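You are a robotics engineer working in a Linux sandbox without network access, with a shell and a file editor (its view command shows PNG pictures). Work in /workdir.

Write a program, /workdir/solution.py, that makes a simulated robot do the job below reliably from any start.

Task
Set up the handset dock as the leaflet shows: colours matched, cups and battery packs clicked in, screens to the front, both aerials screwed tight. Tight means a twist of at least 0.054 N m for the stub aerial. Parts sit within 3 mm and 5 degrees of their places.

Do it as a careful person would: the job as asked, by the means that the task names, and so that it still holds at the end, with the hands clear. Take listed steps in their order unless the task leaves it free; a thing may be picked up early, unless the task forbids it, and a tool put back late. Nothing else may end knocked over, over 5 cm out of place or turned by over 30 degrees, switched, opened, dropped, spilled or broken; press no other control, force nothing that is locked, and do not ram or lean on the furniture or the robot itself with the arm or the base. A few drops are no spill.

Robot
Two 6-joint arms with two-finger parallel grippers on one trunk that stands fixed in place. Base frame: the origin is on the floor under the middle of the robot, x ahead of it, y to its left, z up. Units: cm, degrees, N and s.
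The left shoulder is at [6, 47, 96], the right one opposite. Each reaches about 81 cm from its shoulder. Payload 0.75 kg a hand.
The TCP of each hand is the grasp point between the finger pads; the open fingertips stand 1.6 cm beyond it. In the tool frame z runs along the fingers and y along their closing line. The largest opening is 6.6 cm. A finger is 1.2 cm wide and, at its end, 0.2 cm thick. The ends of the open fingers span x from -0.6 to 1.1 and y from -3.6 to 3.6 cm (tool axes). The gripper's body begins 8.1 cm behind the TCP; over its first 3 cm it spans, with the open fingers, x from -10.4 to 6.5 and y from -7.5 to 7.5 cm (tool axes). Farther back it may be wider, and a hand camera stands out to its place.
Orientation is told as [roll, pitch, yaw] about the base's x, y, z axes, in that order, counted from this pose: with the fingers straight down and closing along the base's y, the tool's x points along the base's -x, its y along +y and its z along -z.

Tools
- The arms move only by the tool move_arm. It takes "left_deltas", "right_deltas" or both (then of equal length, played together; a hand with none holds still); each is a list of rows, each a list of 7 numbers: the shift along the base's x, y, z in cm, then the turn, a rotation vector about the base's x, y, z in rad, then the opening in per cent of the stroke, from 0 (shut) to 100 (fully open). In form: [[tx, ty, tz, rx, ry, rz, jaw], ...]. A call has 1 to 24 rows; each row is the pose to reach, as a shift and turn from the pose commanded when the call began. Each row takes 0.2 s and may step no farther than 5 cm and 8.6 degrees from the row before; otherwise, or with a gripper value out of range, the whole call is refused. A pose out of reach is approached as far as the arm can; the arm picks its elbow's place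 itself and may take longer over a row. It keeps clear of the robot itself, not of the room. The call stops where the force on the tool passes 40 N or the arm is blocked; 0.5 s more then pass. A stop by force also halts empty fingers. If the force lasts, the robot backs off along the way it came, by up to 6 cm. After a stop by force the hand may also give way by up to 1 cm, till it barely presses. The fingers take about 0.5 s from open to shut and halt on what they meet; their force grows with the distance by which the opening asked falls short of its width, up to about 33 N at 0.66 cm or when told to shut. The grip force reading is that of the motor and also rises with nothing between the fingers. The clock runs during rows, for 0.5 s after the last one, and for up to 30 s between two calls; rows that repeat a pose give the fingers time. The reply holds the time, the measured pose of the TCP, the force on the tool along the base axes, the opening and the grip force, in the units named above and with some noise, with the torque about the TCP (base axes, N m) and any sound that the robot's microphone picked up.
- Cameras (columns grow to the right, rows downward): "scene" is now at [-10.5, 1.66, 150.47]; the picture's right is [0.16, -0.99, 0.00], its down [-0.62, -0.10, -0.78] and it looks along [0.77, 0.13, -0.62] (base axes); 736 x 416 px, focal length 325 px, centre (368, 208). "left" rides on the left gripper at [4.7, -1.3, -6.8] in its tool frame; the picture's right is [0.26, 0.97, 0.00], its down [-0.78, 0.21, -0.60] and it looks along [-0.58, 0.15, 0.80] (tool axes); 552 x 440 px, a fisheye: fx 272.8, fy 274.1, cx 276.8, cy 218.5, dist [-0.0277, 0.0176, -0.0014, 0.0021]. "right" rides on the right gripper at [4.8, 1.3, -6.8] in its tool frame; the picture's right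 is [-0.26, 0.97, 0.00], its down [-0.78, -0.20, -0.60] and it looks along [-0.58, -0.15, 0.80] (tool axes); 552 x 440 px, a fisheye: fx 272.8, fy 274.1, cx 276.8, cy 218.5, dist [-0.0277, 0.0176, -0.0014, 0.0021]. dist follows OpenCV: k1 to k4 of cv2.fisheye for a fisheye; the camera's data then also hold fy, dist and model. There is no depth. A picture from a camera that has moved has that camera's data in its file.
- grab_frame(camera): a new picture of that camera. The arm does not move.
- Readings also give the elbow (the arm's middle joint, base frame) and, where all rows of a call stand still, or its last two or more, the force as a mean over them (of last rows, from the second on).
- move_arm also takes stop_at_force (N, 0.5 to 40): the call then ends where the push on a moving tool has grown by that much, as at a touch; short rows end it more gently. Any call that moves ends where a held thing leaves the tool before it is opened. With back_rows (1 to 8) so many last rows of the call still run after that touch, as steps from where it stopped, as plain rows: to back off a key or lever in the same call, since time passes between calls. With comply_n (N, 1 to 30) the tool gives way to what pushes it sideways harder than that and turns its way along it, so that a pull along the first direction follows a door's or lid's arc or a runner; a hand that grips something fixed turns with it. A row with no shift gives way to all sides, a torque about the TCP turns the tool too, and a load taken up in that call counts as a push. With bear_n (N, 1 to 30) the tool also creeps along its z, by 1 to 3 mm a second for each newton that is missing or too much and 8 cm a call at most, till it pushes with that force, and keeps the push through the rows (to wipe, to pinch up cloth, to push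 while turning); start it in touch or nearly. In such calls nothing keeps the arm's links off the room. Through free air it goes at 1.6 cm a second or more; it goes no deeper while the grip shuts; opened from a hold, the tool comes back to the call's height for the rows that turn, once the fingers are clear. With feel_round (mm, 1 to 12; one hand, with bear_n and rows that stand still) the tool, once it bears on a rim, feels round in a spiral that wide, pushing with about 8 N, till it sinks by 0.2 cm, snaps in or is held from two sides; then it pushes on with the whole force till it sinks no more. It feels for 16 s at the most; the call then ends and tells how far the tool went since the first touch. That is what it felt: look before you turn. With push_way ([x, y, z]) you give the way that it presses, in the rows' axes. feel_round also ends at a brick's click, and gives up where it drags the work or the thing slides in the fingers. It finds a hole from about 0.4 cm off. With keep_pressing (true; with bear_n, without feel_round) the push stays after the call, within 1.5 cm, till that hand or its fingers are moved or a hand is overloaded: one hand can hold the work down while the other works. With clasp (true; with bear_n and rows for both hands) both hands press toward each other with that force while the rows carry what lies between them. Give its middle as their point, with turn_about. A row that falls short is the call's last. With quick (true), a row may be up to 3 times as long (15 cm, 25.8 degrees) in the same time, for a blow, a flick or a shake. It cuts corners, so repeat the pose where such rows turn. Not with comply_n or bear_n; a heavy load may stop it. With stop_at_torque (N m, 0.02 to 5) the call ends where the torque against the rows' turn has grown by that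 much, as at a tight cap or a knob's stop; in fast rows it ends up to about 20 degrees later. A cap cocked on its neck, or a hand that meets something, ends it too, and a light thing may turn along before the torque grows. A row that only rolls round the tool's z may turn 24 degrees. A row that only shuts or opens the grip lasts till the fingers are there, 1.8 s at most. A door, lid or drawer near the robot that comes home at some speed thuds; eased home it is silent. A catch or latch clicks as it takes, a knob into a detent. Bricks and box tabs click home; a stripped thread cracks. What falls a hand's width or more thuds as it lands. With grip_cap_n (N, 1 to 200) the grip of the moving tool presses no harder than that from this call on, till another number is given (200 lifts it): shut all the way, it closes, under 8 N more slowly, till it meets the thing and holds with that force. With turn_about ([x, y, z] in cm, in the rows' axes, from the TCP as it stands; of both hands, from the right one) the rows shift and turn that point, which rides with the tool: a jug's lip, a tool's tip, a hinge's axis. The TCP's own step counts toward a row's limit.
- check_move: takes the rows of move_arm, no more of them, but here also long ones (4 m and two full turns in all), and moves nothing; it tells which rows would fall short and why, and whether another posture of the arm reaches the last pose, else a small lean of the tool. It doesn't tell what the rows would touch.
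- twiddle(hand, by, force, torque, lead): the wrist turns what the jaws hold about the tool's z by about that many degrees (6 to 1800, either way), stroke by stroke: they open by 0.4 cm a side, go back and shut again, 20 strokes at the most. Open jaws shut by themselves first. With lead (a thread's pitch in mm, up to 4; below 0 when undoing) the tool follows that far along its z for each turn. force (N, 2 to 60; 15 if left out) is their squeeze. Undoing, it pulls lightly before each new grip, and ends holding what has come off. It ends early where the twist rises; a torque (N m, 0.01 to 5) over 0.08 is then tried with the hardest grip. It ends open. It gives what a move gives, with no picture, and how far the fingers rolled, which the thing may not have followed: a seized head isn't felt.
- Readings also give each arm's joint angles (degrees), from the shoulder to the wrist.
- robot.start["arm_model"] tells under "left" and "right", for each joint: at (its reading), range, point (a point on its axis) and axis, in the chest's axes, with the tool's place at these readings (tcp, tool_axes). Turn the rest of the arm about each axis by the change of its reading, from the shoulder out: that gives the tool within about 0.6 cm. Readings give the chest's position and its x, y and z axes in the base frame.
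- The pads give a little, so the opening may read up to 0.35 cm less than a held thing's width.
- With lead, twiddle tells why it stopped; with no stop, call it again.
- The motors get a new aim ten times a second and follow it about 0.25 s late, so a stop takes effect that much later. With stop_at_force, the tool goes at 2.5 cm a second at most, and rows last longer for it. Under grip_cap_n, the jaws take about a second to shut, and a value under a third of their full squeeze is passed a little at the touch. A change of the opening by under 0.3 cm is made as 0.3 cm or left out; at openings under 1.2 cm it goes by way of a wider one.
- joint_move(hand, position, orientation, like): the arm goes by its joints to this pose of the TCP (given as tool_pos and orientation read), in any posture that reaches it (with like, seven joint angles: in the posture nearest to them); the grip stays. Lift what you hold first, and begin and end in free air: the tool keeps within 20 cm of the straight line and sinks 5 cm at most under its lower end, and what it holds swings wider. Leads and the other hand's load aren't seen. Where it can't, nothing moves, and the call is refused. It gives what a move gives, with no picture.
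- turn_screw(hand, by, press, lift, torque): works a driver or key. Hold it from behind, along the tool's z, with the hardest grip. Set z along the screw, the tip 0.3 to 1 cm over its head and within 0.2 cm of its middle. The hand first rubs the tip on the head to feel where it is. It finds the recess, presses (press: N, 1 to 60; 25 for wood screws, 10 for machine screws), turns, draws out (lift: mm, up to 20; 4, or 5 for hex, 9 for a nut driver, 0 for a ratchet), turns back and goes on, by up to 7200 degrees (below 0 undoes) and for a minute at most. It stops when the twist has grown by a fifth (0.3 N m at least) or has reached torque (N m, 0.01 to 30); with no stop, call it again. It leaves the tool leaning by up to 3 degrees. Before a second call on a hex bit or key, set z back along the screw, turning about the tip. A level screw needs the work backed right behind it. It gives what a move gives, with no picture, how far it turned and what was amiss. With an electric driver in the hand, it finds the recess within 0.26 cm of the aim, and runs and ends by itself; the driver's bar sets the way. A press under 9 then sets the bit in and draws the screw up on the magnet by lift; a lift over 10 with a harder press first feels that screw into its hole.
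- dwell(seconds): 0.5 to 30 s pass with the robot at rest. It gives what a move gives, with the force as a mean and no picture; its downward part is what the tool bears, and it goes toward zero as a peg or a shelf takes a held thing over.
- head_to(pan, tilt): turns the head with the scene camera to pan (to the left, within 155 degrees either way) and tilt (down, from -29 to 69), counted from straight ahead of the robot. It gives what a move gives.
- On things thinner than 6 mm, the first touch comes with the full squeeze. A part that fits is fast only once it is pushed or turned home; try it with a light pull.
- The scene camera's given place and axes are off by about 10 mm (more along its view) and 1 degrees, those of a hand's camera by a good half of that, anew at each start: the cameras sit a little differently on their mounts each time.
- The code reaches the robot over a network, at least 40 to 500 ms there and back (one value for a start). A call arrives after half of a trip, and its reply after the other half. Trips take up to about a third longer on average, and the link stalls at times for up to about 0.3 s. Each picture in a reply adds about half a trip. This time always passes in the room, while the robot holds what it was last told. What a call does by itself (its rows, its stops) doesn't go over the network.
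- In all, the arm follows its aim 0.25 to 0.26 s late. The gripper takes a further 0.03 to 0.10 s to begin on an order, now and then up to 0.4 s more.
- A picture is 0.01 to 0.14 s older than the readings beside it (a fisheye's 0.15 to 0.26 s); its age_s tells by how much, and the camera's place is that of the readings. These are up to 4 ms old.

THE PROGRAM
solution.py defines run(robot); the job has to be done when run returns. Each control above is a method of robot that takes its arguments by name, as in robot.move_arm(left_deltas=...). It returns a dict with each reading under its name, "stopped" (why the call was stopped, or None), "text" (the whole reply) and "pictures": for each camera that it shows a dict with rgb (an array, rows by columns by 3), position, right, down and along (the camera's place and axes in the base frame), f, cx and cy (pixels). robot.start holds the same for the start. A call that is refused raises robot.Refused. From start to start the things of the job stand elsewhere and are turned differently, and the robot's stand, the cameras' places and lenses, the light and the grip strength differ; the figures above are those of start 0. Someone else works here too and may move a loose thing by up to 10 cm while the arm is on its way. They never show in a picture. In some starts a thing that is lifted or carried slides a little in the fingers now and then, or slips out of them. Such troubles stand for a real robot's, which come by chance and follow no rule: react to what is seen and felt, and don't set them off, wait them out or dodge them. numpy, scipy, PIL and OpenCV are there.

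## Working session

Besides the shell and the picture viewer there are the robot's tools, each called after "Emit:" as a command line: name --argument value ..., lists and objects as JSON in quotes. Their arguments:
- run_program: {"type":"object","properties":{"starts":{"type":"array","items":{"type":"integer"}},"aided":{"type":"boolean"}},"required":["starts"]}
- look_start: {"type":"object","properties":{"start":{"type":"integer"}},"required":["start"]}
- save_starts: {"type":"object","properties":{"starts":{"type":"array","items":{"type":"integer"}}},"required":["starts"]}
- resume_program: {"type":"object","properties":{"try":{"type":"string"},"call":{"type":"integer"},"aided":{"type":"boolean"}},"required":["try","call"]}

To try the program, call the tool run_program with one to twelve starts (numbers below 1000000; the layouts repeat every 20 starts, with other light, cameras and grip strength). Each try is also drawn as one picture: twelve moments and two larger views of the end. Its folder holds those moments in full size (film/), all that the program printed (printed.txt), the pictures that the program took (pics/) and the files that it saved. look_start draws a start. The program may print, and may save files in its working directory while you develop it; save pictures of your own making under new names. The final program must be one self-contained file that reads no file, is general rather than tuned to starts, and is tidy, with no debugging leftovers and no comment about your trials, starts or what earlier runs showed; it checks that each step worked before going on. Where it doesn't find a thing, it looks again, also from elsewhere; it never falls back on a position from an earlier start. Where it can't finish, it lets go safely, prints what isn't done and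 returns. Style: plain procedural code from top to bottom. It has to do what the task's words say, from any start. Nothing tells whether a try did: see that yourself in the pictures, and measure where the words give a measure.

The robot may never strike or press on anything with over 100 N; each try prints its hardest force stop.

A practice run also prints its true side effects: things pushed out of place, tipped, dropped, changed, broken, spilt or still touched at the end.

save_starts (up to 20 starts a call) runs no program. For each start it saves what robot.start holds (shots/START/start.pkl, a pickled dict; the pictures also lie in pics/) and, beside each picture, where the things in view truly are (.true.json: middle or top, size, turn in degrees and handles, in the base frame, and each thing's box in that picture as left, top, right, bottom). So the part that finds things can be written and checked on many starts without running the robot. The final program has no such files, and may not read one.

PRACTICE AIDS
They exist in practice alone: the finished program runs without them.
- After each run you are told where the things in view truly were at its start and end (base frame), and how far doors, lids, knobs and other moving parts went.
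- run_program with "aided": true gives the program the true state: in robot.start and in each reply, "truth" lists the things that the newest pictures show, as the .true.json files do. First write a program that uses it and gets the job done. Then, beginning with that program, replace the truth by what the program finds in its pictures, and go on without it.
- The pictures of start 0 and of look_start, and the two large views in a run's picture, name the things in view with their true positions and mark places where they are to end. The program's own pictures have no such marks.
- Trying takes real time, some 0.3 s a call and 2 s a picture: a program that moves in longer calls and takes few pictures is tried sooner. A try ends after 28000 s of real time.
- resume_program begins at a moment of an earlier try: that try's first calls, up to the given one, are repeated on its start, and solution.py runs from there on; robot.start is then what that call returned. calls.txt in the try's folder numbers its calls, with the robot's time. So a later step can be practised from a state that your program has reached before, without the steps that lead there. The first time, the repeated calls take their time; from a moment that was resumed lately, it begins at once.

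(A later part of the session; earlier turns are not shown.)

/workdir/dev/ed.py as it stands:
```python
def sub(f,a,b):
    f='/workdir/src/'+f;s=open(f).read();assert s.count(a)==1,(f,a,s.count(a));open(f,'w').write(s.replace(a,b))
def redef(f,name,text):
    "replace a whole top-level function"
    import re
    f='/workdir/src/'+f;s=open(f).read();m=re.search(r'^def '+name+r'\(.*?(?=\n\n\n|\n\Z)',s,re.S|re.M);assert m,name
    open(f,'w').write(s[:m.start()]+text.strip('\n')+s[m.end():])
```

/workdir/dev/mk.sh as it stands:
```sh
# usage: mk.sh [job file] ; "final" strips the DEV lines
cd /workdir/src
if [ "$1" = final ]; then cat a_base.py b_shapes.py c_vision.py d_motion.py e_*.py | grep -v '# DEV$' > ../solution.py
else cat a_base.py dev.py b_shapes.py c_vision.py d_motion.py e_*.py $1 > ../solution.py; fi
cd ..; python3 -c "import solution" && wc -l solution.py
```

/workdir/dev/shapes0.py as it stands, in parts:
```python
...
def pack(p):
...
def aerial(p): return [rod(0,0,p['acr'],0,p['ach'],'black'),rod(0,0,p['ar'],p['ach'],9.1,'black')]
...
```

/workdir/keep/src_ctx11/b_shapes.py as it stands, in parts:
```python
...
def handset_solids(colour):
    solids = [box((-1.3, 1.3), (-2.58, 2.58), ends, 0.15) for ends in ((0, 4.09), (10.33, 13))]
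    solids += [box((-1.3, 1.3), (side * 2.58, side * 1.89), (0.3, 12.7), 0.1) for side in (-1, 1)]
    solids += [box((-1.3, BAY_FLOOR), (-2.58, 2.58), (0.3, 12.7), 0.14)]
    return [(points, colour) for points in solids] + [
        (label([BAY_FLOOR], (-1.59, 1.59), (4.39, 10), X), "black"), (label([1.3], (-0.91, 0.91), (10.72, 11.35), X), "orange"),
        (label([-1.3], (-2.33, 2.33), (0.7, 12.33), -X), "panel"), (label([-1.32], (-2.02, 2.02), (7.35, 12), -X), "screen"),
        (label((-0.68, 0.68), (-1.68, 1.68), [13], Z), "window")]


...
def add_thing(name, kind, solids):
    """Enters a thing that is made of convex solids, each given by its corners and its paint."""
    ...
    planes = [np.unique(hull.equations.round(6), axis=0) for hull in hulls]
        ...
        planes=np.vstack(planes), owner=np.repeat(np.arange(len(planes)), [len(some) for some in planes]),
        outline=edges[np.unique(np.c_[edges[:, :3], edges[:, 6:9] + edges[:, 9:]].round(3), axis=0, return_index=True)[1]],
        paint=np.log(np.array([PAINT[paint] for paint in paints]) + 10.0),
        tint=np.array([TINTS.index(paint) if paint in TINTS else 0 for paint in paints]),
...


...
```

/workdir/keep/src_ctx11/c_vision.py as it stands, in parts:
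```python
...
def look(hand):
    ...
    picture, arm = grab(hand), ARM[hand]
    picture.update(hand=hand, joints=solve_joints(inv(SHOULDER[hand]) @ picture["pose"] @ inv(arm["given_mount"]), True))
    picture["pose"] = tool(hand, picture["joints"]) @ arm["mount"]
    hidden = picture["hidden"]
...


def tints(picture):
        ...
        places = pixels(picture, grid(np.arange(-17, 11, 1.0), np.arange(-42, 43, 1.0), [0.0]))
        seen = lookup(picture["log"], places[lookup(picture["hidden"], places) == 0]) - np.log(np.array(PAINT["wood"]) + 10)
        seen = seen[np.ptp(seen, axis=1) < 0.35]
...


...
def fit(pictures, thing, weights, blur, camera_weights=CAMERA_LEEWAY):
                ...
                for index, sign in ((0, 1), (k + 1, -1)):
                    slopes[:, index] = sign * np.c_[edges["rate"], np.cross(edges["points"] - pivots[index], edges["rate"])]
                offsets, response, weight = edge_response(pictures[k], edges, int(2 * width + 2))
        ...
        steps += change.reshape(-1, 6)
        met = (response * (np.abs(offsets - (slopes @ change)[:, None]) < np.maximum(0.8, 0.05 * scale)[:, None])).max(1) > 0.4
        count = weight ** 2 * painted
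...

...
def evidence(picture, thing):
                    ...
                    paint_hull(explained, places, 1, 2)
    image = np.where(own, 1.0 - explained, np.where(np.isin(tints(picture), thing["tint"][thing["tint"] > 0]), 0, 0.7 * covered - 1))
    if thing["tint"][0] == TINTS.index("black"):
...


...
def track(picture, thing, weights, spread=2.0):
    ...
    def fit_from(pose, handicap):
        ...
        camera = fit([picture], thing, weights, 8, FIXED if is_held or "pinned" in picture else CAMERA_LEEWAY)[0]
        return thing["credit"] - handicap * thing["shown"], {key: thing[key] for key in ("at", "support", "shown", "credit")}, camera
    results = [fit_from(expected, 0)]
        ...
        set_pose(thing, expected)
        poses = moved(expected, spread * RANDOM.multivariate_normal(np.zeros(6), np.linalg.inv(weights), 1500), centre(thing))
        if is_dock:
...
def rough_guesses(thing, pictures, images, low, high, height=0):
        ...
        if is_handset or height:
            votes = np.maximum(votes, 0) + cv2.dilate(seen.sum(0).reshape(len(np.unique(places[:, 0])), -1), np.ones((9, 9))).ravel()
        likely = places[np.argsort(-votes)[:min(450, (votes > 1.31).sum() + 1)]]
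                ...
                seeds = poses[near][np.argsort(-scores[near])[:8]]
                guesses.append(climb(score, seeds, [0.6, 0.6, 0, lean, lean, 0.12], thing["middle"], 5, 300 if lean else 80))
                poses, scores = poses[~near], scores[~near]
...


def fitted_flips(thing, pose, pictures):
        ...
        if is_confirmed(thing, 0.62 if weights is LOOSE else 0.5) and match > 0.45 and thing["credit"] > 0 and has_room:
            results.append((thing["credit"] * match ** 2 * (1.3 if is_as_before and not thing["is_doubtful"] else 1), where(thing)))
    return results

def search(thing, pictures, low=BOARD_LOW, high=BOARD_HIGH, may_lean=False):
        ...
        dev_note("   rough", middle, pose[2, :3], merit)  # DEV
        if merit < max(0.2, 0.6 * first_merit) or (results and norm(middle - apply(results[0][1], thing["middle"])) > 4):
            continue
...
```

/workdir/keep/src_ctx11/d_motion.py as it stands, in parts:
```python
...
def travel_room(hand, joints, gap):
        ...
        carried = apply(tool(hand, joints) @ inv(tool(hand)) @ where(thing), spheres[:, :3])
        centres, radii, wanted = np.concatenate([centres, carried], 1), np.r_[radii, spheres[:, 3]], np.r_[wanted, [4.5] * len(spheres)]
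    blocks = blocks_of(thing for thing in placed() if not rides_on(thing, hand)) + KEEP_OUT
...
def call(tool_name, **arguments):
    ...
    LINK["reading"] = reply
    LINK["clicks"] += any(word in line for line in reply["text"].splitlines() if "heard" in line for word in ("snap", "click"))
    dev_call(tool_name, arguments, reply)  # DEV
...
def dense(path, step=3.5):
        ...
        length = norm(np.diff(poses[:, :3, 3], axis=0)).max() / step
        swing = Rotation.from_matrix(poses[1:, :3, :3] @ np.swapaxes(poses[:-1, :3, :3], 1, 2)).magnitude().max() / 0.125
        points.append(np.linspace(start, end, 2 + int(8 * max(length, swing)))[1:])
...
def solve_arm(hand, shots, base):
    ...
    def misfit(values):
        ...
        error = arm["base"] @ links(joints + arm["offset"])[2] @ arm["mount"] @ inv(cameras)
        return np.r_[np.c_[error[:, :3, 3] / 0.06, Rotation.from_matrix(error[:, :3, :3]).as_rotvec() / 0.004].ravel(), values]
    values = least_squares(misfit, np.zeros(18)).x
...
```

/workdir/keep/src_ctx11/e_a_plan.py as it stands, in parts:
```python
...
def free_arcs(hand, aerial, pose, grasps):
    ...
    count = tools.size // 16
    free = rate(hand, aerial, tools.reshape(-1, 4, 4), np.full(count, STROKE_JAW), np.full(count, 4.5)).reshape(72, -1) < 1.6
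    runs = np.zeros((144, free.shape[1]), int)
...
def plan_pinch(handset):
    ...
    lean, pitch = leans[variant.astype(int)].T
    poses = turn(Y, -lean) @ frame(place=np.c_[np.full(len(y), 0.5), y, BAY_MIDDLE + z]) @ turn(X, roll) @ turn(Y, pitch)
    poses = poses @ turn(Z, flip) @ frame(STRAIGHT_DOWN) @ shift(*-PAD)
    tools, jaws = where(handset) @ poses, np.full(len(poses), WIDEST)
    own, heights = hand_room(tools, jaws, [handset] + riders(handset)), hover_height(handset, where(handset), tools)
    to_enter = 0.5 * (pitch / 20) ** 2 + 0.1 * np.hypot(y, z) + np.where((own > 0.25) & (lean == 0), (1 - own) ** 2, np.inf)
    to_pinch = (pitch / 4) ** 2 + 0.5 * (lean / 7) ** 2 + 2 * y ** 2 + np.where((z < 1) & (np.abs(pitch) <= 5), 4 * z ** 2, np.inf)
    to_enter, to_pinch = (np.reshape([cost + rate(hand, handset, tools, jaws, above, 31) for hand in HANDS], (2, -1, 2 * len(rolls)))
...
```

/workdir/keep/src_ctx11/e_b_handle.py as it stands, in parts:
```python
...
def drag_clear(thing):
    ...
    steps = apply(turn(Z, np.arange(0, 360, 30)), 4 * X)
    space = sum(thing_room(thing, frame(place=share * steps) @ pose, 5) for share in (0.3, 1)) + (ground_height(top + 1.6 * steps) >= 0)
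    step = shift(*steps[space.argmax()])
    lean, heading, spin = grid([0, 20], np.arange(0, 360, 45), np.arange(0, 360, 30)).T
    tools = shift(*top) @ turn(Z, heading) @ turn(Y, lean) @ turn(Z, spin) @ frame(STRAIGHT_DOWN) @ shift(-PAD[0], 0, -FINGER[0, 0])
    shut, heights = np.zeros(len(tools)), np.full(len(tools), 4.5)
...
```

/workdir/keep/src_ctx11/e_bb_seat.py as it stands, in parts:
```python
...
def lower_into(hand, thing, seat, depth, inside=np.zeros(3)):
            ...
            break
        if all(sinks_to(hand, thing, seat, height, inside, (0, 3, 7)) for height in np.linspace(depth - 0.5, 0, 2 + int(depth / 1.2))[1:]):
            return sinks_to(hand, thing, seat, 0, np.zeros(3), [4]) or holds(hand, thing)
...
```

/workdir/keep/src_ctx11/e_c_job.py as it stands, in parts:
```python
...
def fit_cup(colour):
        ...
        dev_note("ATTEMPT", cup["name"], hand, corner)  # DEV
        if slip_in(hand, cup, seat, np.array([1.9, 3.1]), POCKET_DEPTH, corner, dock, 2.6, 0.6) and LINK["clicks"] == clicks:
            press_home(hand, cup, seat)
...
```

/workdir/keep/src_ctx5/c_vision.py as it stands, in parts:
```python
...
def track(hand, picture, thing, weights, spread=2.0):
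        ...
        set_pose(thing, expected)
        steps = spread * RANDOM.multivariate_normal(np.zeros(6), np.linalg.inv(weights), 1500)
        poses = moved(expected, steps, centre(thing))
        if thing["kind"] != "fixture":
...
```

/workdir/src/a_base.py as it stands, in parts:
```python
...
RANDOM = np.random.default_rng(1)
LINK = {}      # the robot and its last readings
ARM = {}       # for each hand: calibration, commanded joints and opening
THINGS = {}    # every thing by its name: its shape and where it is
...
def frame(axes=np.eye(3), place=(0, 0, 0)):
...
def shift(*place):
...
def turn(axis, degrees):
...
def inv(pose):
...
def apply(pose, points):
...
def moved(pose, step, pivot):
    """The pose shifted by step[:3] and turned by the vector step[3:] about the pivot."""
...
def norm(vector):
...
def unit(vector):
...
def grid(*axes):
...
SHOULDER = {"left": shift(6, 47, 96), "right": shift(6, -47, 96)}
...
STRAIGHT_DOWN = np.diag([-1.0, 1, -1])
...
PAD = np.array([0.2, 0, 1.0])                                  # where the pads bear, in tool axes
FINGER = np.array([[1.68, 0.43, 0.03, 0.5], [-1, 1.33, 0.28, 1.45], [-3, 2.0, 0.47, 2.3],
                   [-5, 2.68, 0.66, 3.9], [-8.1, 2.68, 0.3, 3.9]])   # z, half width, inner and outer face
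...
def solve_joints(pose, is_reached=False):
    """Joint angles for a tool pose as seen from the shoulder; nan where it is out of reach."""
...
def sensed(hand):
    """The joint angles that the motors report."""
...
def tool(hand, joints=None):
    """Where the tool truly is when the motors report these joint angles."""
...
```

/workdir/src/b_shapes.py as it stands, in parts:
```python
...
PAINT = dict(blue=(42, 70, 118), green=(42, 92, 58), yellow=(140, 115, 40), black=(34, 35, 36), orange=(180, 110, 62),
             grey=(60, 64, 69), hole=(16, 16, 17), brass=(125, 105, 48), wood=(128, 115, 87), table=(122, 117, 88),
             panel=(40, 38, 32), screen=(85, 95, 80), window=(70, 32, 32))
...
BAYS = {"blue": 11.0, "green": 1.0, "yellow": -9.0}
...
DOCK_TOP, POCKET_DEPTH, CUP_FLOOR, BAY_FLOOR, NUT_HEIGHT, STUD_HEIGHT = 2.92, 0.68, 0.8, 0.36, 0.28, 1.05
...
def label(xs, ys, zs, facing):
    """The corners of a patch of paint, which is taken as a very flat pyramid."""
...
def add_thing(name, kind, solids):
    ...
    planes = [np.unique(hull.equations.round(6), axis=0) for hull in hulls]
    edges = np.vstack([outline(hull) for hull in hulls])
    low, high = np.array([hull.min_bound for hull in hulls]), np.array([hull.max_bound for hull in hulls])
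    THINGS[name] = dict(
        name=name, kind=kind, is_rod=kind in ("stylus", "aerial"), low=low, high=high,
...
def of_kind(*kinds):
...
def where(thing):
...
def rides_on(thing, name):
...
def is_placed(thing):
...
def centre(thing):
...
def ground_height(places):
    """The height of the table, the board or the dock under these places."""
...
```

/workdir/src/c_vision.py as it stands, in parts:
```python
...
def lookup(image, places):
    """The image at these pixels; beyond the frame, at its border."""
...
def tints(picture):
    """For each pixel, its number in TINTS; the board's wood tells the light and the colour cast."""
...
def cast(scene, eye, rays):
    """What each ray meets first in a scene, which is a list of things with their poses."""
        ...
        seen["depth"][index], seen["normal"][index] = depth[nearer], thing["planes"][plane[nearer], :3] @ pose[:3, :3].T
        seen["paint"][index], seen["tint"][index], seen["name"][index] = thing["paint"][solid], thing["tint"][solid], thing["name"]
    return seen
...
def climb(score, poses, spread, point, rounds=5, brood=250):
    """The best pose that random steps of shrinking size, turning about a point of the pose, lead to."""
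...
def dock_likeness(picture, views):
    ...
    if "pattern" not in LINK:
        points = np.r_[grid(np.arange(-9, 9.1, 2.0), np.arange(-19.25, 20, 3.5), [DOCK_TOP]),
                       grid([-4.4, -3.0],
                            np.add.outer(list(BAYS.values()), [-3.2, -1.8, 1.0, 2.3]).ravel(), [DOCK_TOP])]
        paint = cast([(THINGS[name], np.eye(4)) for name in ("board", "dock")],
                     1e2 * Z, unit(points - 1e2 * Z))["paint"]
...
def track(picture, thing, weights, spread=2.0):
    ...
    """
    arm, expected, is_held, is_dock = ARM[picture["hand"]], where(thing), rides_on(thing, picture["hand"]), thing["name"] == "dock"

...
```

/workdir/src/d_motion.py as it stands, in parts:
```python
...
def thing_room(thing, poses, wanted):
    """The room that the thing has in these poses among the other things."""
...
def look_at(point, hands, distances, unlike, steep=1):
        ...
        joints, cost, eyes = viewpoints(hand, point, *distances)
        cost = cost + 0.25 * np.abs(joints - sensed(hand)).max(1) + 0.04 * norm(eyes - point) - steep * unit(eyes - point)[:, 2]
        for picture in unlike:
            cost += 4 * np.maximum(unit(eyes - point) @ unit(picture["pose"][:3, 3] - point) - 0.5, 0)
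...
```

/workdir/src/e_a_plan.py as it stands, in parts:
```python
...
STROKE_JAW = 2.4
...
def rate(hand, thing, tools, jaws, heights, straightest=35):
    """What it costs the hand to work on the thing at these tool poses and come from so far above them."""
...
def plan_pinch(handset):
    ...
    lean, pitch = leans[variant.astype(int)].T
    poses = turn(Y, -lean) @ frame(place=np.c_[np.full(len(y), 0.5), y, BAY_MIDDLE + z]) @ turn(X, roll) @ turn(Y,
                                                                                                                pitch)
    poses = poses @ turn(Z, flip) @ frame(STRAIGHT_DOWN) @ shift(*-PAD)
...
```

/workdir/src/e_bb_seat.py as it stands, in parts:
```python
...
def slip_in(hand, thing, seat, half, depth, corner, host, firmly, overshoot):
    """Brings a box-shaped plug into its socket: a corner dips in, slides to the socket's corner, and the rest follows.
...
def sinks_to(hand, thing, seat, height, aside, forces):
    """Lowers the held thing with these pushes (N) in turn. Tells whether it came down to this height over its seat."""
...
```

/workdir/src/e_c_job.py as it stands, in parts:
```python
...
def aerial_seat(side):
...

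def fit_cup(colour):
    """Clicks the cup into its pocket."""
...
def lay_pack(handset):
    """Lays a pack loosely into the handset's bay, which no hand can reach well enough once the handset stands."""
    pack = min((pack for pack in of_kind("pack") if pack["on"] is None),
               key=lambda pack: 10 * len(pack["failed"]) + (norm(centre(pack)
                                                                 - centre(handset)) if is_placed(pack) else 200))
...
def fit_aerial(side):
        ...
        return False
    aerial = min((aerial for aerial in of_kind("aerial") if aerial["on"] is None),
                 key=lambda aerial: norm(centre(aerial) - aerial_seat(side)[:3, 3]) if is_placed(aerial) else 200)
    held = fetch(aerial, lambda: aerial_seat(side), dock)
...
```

```bash
cd /workdir/dev; cat >> ed.py <<'E'
def wsub(f,a,b):
    "like sub, but any run of white space in a matches any other"
    import re
    f='/workdir/src/'+f;s=open(f).read();m=list(re.finditer(r'\s+'.join(map(re.escape,a.split())),s));assert len(m)==1,(f,a,len(m))
    open(f,'w').write(s[:m[0].start()]+b+s[m[0].end():])
E
python3 - <<'E'
from ed import *
wsub('b_shapes.py','''(label([BAY_FLOOR], (-1.59, 1.59), (4.39, 10), X), "black"), (label([1.3], (-0.91, 0.91), (10.72, 11.35), X), "orange"),
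 (label([-1.3], (-2.33, 2.33), (0.7, 12.33), -X), "panel"), (label([-1.32], (-2.02, 2.02), (7.35, 12), -X), "screen"),''',
'''(label([BAY_FLOOR], (-1.59, 1.59), (4.39, 10), X), "black"),
        (label([1.3], (-0.91, 0.91), (10.72, 11.35), X), "orange"),
        (label([-1.3], (-2.33, 2.33), (0.7, 12.33), -X), "panel"),
        (label([-1.32], (-2.02, 2.02), (7.35, 12), -X), "screen"),''')
wsub('b_shapes.py','''outline=edges[np.unique(np.c_[edges[:, :3], edges[:, 6:9] + edges[:, 9:]].round(3), axis=0, return_index=True)[1]],
        paint=''','outline=edges[distinct], paint=')
sub('b_shapes.py','''for hull in hulls])
    low, high =''','''for hull in hulls])
    _, distinct = np.unique(np.c_[edges[:, :3], edges[:, 6:9] + edges[:, 9:]].round(3), axis=0, return_index=True)
    low, high =''')
wsub('c_vision.py','''picture.update(hand=hand, joints=solve_joints(inv(SHOULDER[hand]) @ picture["pose"] @ inv(arm["given_mount"]), True))
    picture["pose"] = tool(hand, picture["joints"]) @ arm["mount"]''','''joints = solve_joints(inv(SHOULDER[hand]) @ picture["pose"] @ inv(arm["given_mount"]), True)
    picture.update(hand=hand, joints=joints, pose=tool(hand, joints) @ arm["mount"])''')
wsub('c_vision.py','''seen = lookup(picture["log"], places[lookup(picture["hidden"], places) == 0]) - np.log(np.array(PAINT["wood"]) + 10)''',
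'''places = places[lookup(picture["hidden"], places) == 0]
        seen = lookup(picture["log"], places) - np.log(np.array(PAINT["wood"]) + 10)''')
wsub('c_vision.py','''seen["paint"][index], seen["tint"][index], seen["name"][index] = thing["paint"][solid], thing["tint"][solid], thing["name"]''',
'''seen["paint"][index], seen["tint"][index] = thing["paint"][solid], thing["tint"][solid]
        seen["name"][index] = thing["name"]''')
wsub('c_vision.py','''slopes[:, index] = sign * np.c_[edges["rate"], np.cross(edges["points"] - pivots[index], edges["rate"])]''',
'''levers = edges["points"] - pivots[index]
                    slopes[:, index] = sign * np.c_[edges["rate"], np.cross(levers, edges["rate"])]''')
wsub('c_vision.py','''met = (response * (np.abs(offsets - (slopes @ change)[:, None]) < np.maximum(0.8, 0.05 * scale)[:, None])).max(1) > 0.4''',
'''is_close = np.abs(offsets - (slopes @ change)[:, None]) < np.maximum(0.8, 0.05 * scale)[:, None]
        met = (response * is_close).max(1) > 0.4''')
wsub('c_vision.py','''points = np.r_[grid(np.arange(-9, 9.1, 2.0), np.arange(-19.25, 20, 3.5), [DOCK_TOP]),
grid([-4.4, -3.0], np.add.outer(list(BAYS.values()), [-3.2, -1.8, 1.0, 2.3]).ravel(), [DOCK_TOP])]
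paint = cast([(THINGS[name], np.eye(4)) for name in ("board", "dock")], 1e2 * Z, unit(points - 1e2 * Z))["paint"]
LINK["pattern"] = points, paint''','''on_labels = np.add.outer(list(BAYS.values()), [-3.2, -1.8, 1.0, 2.3]).ravel()
        points = np.r_[grid(np.arange(-9, 9.1, 2.0), np.arange(-19.25, 20, 3.5), [DOCK_TOP]),
                       grid([-4.4, -3.0], on_labels, [DOCK_TOP])]
        scene = [(THINGS[name], np.eye(4)) for name in ("board", "dock")]
        LINK["pattern"] = points, cast(scene, 1e2 * Z, unit(points - 1e2 * Z))["paint"]''')
wsub('c_vision.py','''image = np.where(own, 1.0 - explained, np.where(np.isin(tints(picture), thing["tint"][thing["tint"] > 0]), 0, 0.7 * covered - 1))''',
'''may_be_label = np.isin(tints(picture), thing["tint"][thing["tint"] > 0])
    image = np.where(own, 1.0 - explained, np.where(may_be_label, 0, 0.7 * covered - 1))''')
wsub('c_vision.py','''arm, expected, is_held, is_dock = ARM[picture["hand"]], where(thing), rides_on(thing, picture["hand"]), thing["name"] == "dock"''',
'''arm, expected = ARM[picture["hand"]], where(thing)
    is_held, is_dock = rides_on(thing, picture["hand"]), thing["name"] == "dock"''')
wsub('c_vision.py','''return thing["credit"] - handicap * thing["shown"], {key: thing[key] for key in ("at", "support", "shown", "credit")}, camera''',
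'''state = {key: thing[key] for key in ("at", "support", "shown", "credit")}
        return thing["credit"] - handicap * thing["shown"], state, camera''')
wsub('c_vision.py','''poses = moved(expected, spread * RANDOM.multivariate_normal(np.zeros(6), np.linalg.inv(weights), 1500), centre(thing))''',
'''steps = spread * RANDOM.multivariate_normal(np.zeros(6), np.linalg.inv(weights), 1500)
        poses = moved(expected, steps, centre(thing))''')
wsub('c_vision.py','''votes = np.maximum(votes, 0) + cv2.dilate(seen.sum(0).reshape(len(np.unique(places[:, 0])), -1), np.ones((9, 9))).ravel()''',
'''chart = seen.sum(0).reshape(len(np.unique(places[:, 0])), -1)
            votes = np.maximum(votes, 0) + cv2.dilate(chart, np.ones((9, 9))).ravel()''')
wsub('c_vision.py','''guesses.append(climb(score, seeds, [0.6, 0.6, 0, lean, lean, 0.12], thing["middle"], 5, 300 if lean else 80))''',
'''spread = [0.6, 0.6, 0, lean, lean, 0.12]
                guesses.append(climb(score, seeds, spread, thing["middle"], 5, 300 if lean else 80))''')
wsub('c_vision.py','''results.append((thing["credit"] * match ** 2 * (1.3 if is_as_before and not thing["is_doubtful"] else 1), where(thing)))''',
'''bonus = 1.3 if is_as_before and not thing["is_doubtful"] else 1
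            results.append((thing["credit"] * match ** 2 * bonus, where(thing)))''')
wsub('c_vision.py','''if merit < max(0.2, 0.6 * first_merit) or (results and norm(middle - apply(results[0][1], thing["middle"])) > 4):''',
'''is_elsewhere = results and norm(middle - apply(results[0][1], thing["middle"])) > 4
        if merit < max(0.2, 0.6 * first_merit) or is_elsewhere:''')
wsub('d_motion.py','''centres, radii, wanted = np.concatenate([centres, carried], 1), np.r_[radii, spheres[:, 3]], np.r_[wanted, [4.5] * len(spheres)]''',
'''centres = np.concatenate([centres, carried], 1)
        radii, wanted = np.r_[radii, spheres[:, 3]], np.r_[wanted, [4.5] * len(spheres)]''')
wsub('d_motion.py','''LINK["clicks"] += any(word in line for line in reply["text"].splitlines() if "heard" in line for word in ("snap", "click"))''',
'''sounds = [line for line in reply["text"].splitlines() if "heard" in line]
    LINK["clicks"] += any("snap" in sound or "click" in sound for sound in sounds)''')
wsub('d_motion.py','''swing = Rotation.from_matrix(poses[1:, :3, :3] @ np.swapaxes(poses[:-1, :3, :3], 1, 2)).magnitude().max() / 0.125''',
'''swing = Rotation.from_matrix((poses[1:] @ inv(poses[:-1]))[:, :3, :3]).magnitude().max() / 0.125''')
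wsub('d_motion.py','''cost = cost + 0.25 * np.abs(joints - sensed(hand)).max(1) + 0.04 * norm(eyes - point) - steep * unit(eyes - point)[:, 2]''',
'''cost = cost + 0.25 * np.abs(joints - sensed(hand)).max(1)
        cost += 0.04 * norm(eyes - point) - steep * unit(eyes - point)[:, 2]''')
wsub('d_motion.py','''return np.r_[np.c_[error[:, :3, 3] / 0.06, Rotation.from_matrix(error[:, :3, :3]).as_rotvec() / 0.004].ravel(), values]''',
'''swings = Rotation.from_matrix(error[:, :3, :3]).as_rotvec()
        return np.r_[np.c_[error[:, :3, 3] / 0.06, swings / 0.004].ravel(), values]''')
wsub('e_a_plan.py','''free = rate(hand, aerial, tools.reshape(-1, 4, 4), np.full(count, STROKE_JAW), np.full(count, 4.5)).reshape(72, -1) < 1.6''',
'''costs = rate(hand, aerial, tools.reshape(-1, 4, 4), np.full(count, STROKE_JAW), np.full(count, 4.5))
    free = costs.reshape(72, -1) < 1.6''')
wsub('e_a_plan.py','''@ turn(X, roll) @ turn(Y, pitch)
    poses = poses @ turn(Z, flip)''','''@ turn(X, roll)
    poses = poses @ turn(Y, pitch) @ turn(Z, flip)''')
wsub('e_a_plan.py','''to_enter = 0.5 * (pitch / 20) ** 2 + 0.1 * np.hypot(y, z) + np.where((own > 0.25) & (lean == 0), (1 - own) ** 2, np.inf)
to_pinch = (pitch / 4) ** 2 + 0.5 * (lean / 7) ** 2 + 2 * y ** 2 + np.where((z < 1) & (np.abs(pitch) <= 5), 4 * z ** 2, np.inf)''',
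'''can_enter, can_pinch = (own > 0.25) & (lean == 0), (z < 1) & (np.abs(pitch) <= 5)
    to_enter = np.where(can_enter, 0.5 * (pitch / 20) ** 2 + 0.1 * np.hypot(y, z) + (1 - own) ** 2, np.inf)
    to_pinch = np.where(can_pinch, (pitch / 4) ** 2 + 0.5 * (lean / 7) ** 2 + 2 * y ** 2 + 4 * z ** 2, np.inf)''')
wsub('e_b_handle.py','''space = sum(thing_room(thing, frame(place=share * steps) @ pose, 5) for share in (0.3, 1)) + (ground_height(top + 1.6 * steps) >= 0)''',
'''space = sum(thing_room(thing, frame(place=share * steps) @ pose, 5) for share in (0.3, 1))
    space += ground_height(top + 1.6 * steps) >= 0''')
wsub('e_b_handle.py','''tools = shift(*top) @ turn(Z, heading) @ turn(Y, lean) @ turn(Z, spin) @ frame(STRAIGHT_DOWN) @ shift(-PAD[0], 0, -FINGER[0, 0])''',
'''tips = shift(*top) @ turn(Z, heading) @ turn(Y, lean) @ turn(Z, spin) @ frame(STRAIGHT_DOWN)
    tools = tips @ shift(-PAD[0], 0, -FINGER[0, 0])''')
wsub('e_bb_seat.py','''if all(sinks_to(hand, thing, seat, height, inside, (0, 3, 7)) for height in np.linspace(depth - 0.5, 0, 2 + int(depth / 1.2))[1:]):''',
'''heights = np.linspace(depth - 0.5, 0, 2 + int(depth / 1.2))[1:]
        if all(sinks_to(hand, thing, seat, height, inside, (0, 3, 7)) for height in heights):''')
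wsub('e_c_job.py','''if slip_in(hand, cup, seat, np.array([1.9, 3.1]), POCKET_DEPTH, corner, dock, 2.6, 0.6) and LINK["clicks"] == clicks:''',
'''is_in = slip_in(hand, cup, seat, np.array([1.9, 3.1]), POCKET_DEPTH, corner, dock, 2.6, 0.6)
        if is_in and LINK["clicks"] == clicks:''')
wsub('e_c_job.py','''pack = min((pack for pack in of_kind("pack") if pack["on"] is None),
 key=lambda pack: 10 * len(pack["failed"]) + (norm(centre(pack) - centre(handset)) if is_placed(pack) else 200))''','pack = nearest_loose("pack", centre(handset))')
wsub('e_c_job.py','''aerial = min((aerial for aerial in of_kind("aerial") if aerial["on"] is None),
                 key=lambda aerial: norm(centre(aerial) - aerial_seat(side)[:3, 3]) if is_placed(aerial) else 200)''','aerial = nearest_loose("aerial", aerial_seat(side)[:3, 3])')
sub('e_c_job.py','''def fit_cup(colour):''','''def nearest_loose(kind, place):
    """The loose thing of this kind that is nearest to the place; each failed grasp counts against it."""
    def remoteness(thing):
        return 10 * len(thing["failed"]) + (norm(centre(thing) - place) if is_placed(thing) else 200)
    return min((thing for thing in of_kind(kind) if thing["on"] is None), key=remoteness)


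def fit_cup(colour):''')
E
cd ..; sh dev/mk.sh final; python3 dev/lint.py | grep -v "shadows\|unused local"; sh dev/mk.sh; cd dev; sed -n 1,30p surv.py
```

```text
2143 solution.py
unused globals ['run']
default never used socket_error point
long [120, 120, 120, 120, 120, 120, 120, 120, 120, 120, 119, 119] 0 0
[]
2298 solution.py
"""replay the survey's search of runs"""
import re
from off import *
for run in sys.argv[1:]:
    use(run);L=open(R['d']+'/log.txt').read()
    views=[int(x) for x in re.findall(r'^\[(\d+) \S+ \S+\] view',L,re.M)];end=int(re.search(r'^\[(\d+) \S+ \S+\] survey',L,re.M)[1])
    ids=[i for i in R['ids'] if views[0]<i<=end and i not in views]
    old={m[0]:(float(m[1]),np.array(m[2].split(),float)) for m in re.findall(r'^   (\w+ \w+) (\d\.\d\d) \[(.*?)\]',L,re.M)}
    ps=[pic(i) for i in ids];state(ids[-1])
    out=[]
    for kind in ("handset", "cup", "stylus", "pack", "aerial"):
        for t in of_kind(kind):
            m=search(t,ps);o=[v for k,v in old.items() if (k==t['name'] or kind in('pack','aerial') and kind in k)]
            d=min([norm(centre(t)-v[1]) for v in o],default=-1) if m else -1
            out.append(f"{t['name'][0]}{kind[0]} {m:.2f}/{old.get(t['name'],[0])[0]:.2f} d{d:.1f}"+(f" t{np.degrees(np.arccos(where(t)[2,2])):.0f}" if kind=='stylus' and m else ''))
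    print(run,len(ids),' | '.join(out))
```

```bash
cd /workdir/dev; python3 - <<'E'
from ed import *
redef('e_c_job.py','nearest_loose','''
def nearest_loose(kind, place, penalty=0):
    """The loose thing of this kind that is nearest to the place; each failed grasp counts as so many cm more."""
    def remoteness(thing):
        return penalty * len(thing["failed"]) + (norm(centre(thing) - place) if is_placed(thing) else 200)
    return min((thing for thing in of_kind(kind) if thing["on"] is None), key=remoteness)
''')
sub('e_c_job.py','nearest_loose("pack", centre(handset))','nearest_loose("pack", centre(handset), 10)')
E
cd ..; sh dev/mk.sh; cd dev; (time python3 surv.py 028_start77) 2>&1 | tail -5; (time python3 rep.py 028_start77 cup,handset,pack,stylus,aerial,dock 3) 2>&1 | tail -22
```

```text
2298 solution.py
028_start77 8 bh 0.54/0.53 d0.0 | gh 0.59/0.60 d0.0 | yh 0.40/0.38 d0.0 | bc 0.50/0.49 d0.0 | gc 0.43/0.43 d0.0 | yc 0.46/0.47 d0.0 | bs 1.00/1.00 d0.0 t3 | gs 1.00/1.00 d0.0 t4 | ys 1.00/1.00 d0.0 t3 | pp 0.49/0.47 d0.0 | pp 0.49/0.43 d0.0 | pp 0.39/0.40 d0.0 | aa 1.00/1.00 d0.0 | aa 1.00/1.00 d0.0

real	0m27.218s
user	0m36.957s
sys	0m1.638s
start77 557 f197 blue stylus None True 0.94/93 e0 0.36 e 0.49  11
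start77 579 f203 blue stylus dock True 0.97/89 e0 0.26 e 0.39  2
aerial 1 ok 1 sup [0.95 0.95 0.95 0.95] err [0.13 0.13 0.13 0.13]
aerial held 4 ok 4 sup [0.92 0.92 0.92 0.93] err [0.18 0.25 0.25 0.26]
aerial on 14 ok 14 sup [0.8  0.81 0.84 0.87] err [0.1  0.22 0.23 0.23]
cup 4 ok 4 sup [0.96 0.96 0.96 0.96] err [0.15 0.19 0.2  0.2 ]
fixture 26 ok 25 sup [0.75 0.76 0.82 0.93] err [0.07 0.1  0.11 0.12]
handset 7 ok 7 sup [0.93 0.93 0.94 0.98] err [0.07 0.13 0.17 0.17]
handset held 3 ok 3 sup [0.97 0.97 0.97 0.97] err [0.13 0.18 0.2  0.2 ]
handset on 1 ok 1 sup [0.94 0.94 0.94 0.94] err [0.09 0.09 0.09 0.09]
pack 2 ok 2 sup [0.97 0.97 0.97 0.97] err [0.05 0.05 0.05 0.05]
pack held 2 ok 2 sup [0.95 0.95 0.95 0.96] err [0.09 0.1  0.1  0.1 ]
pack on 1 ok 1 sup [0.97 0.97 0.97 0.97] err [0.15 0.15 0.15 0.15]
stylus 2 ok 2 sup [0.88 0.88 0.89 0.91] err [0.34 0.46 0.49 0.49]
stylus held 2 ok 2 sup [0.93 0.93 0.93 0.94] err [0.33 0.33 0.33 0.33]
stylus on 1 ok 1 sup [0.97 0.97 0.97 0.97] err [0.39 0.39 0.39 0.39]

real	0m13.416s
user	0m20.715s
sys	0m0.949s
```

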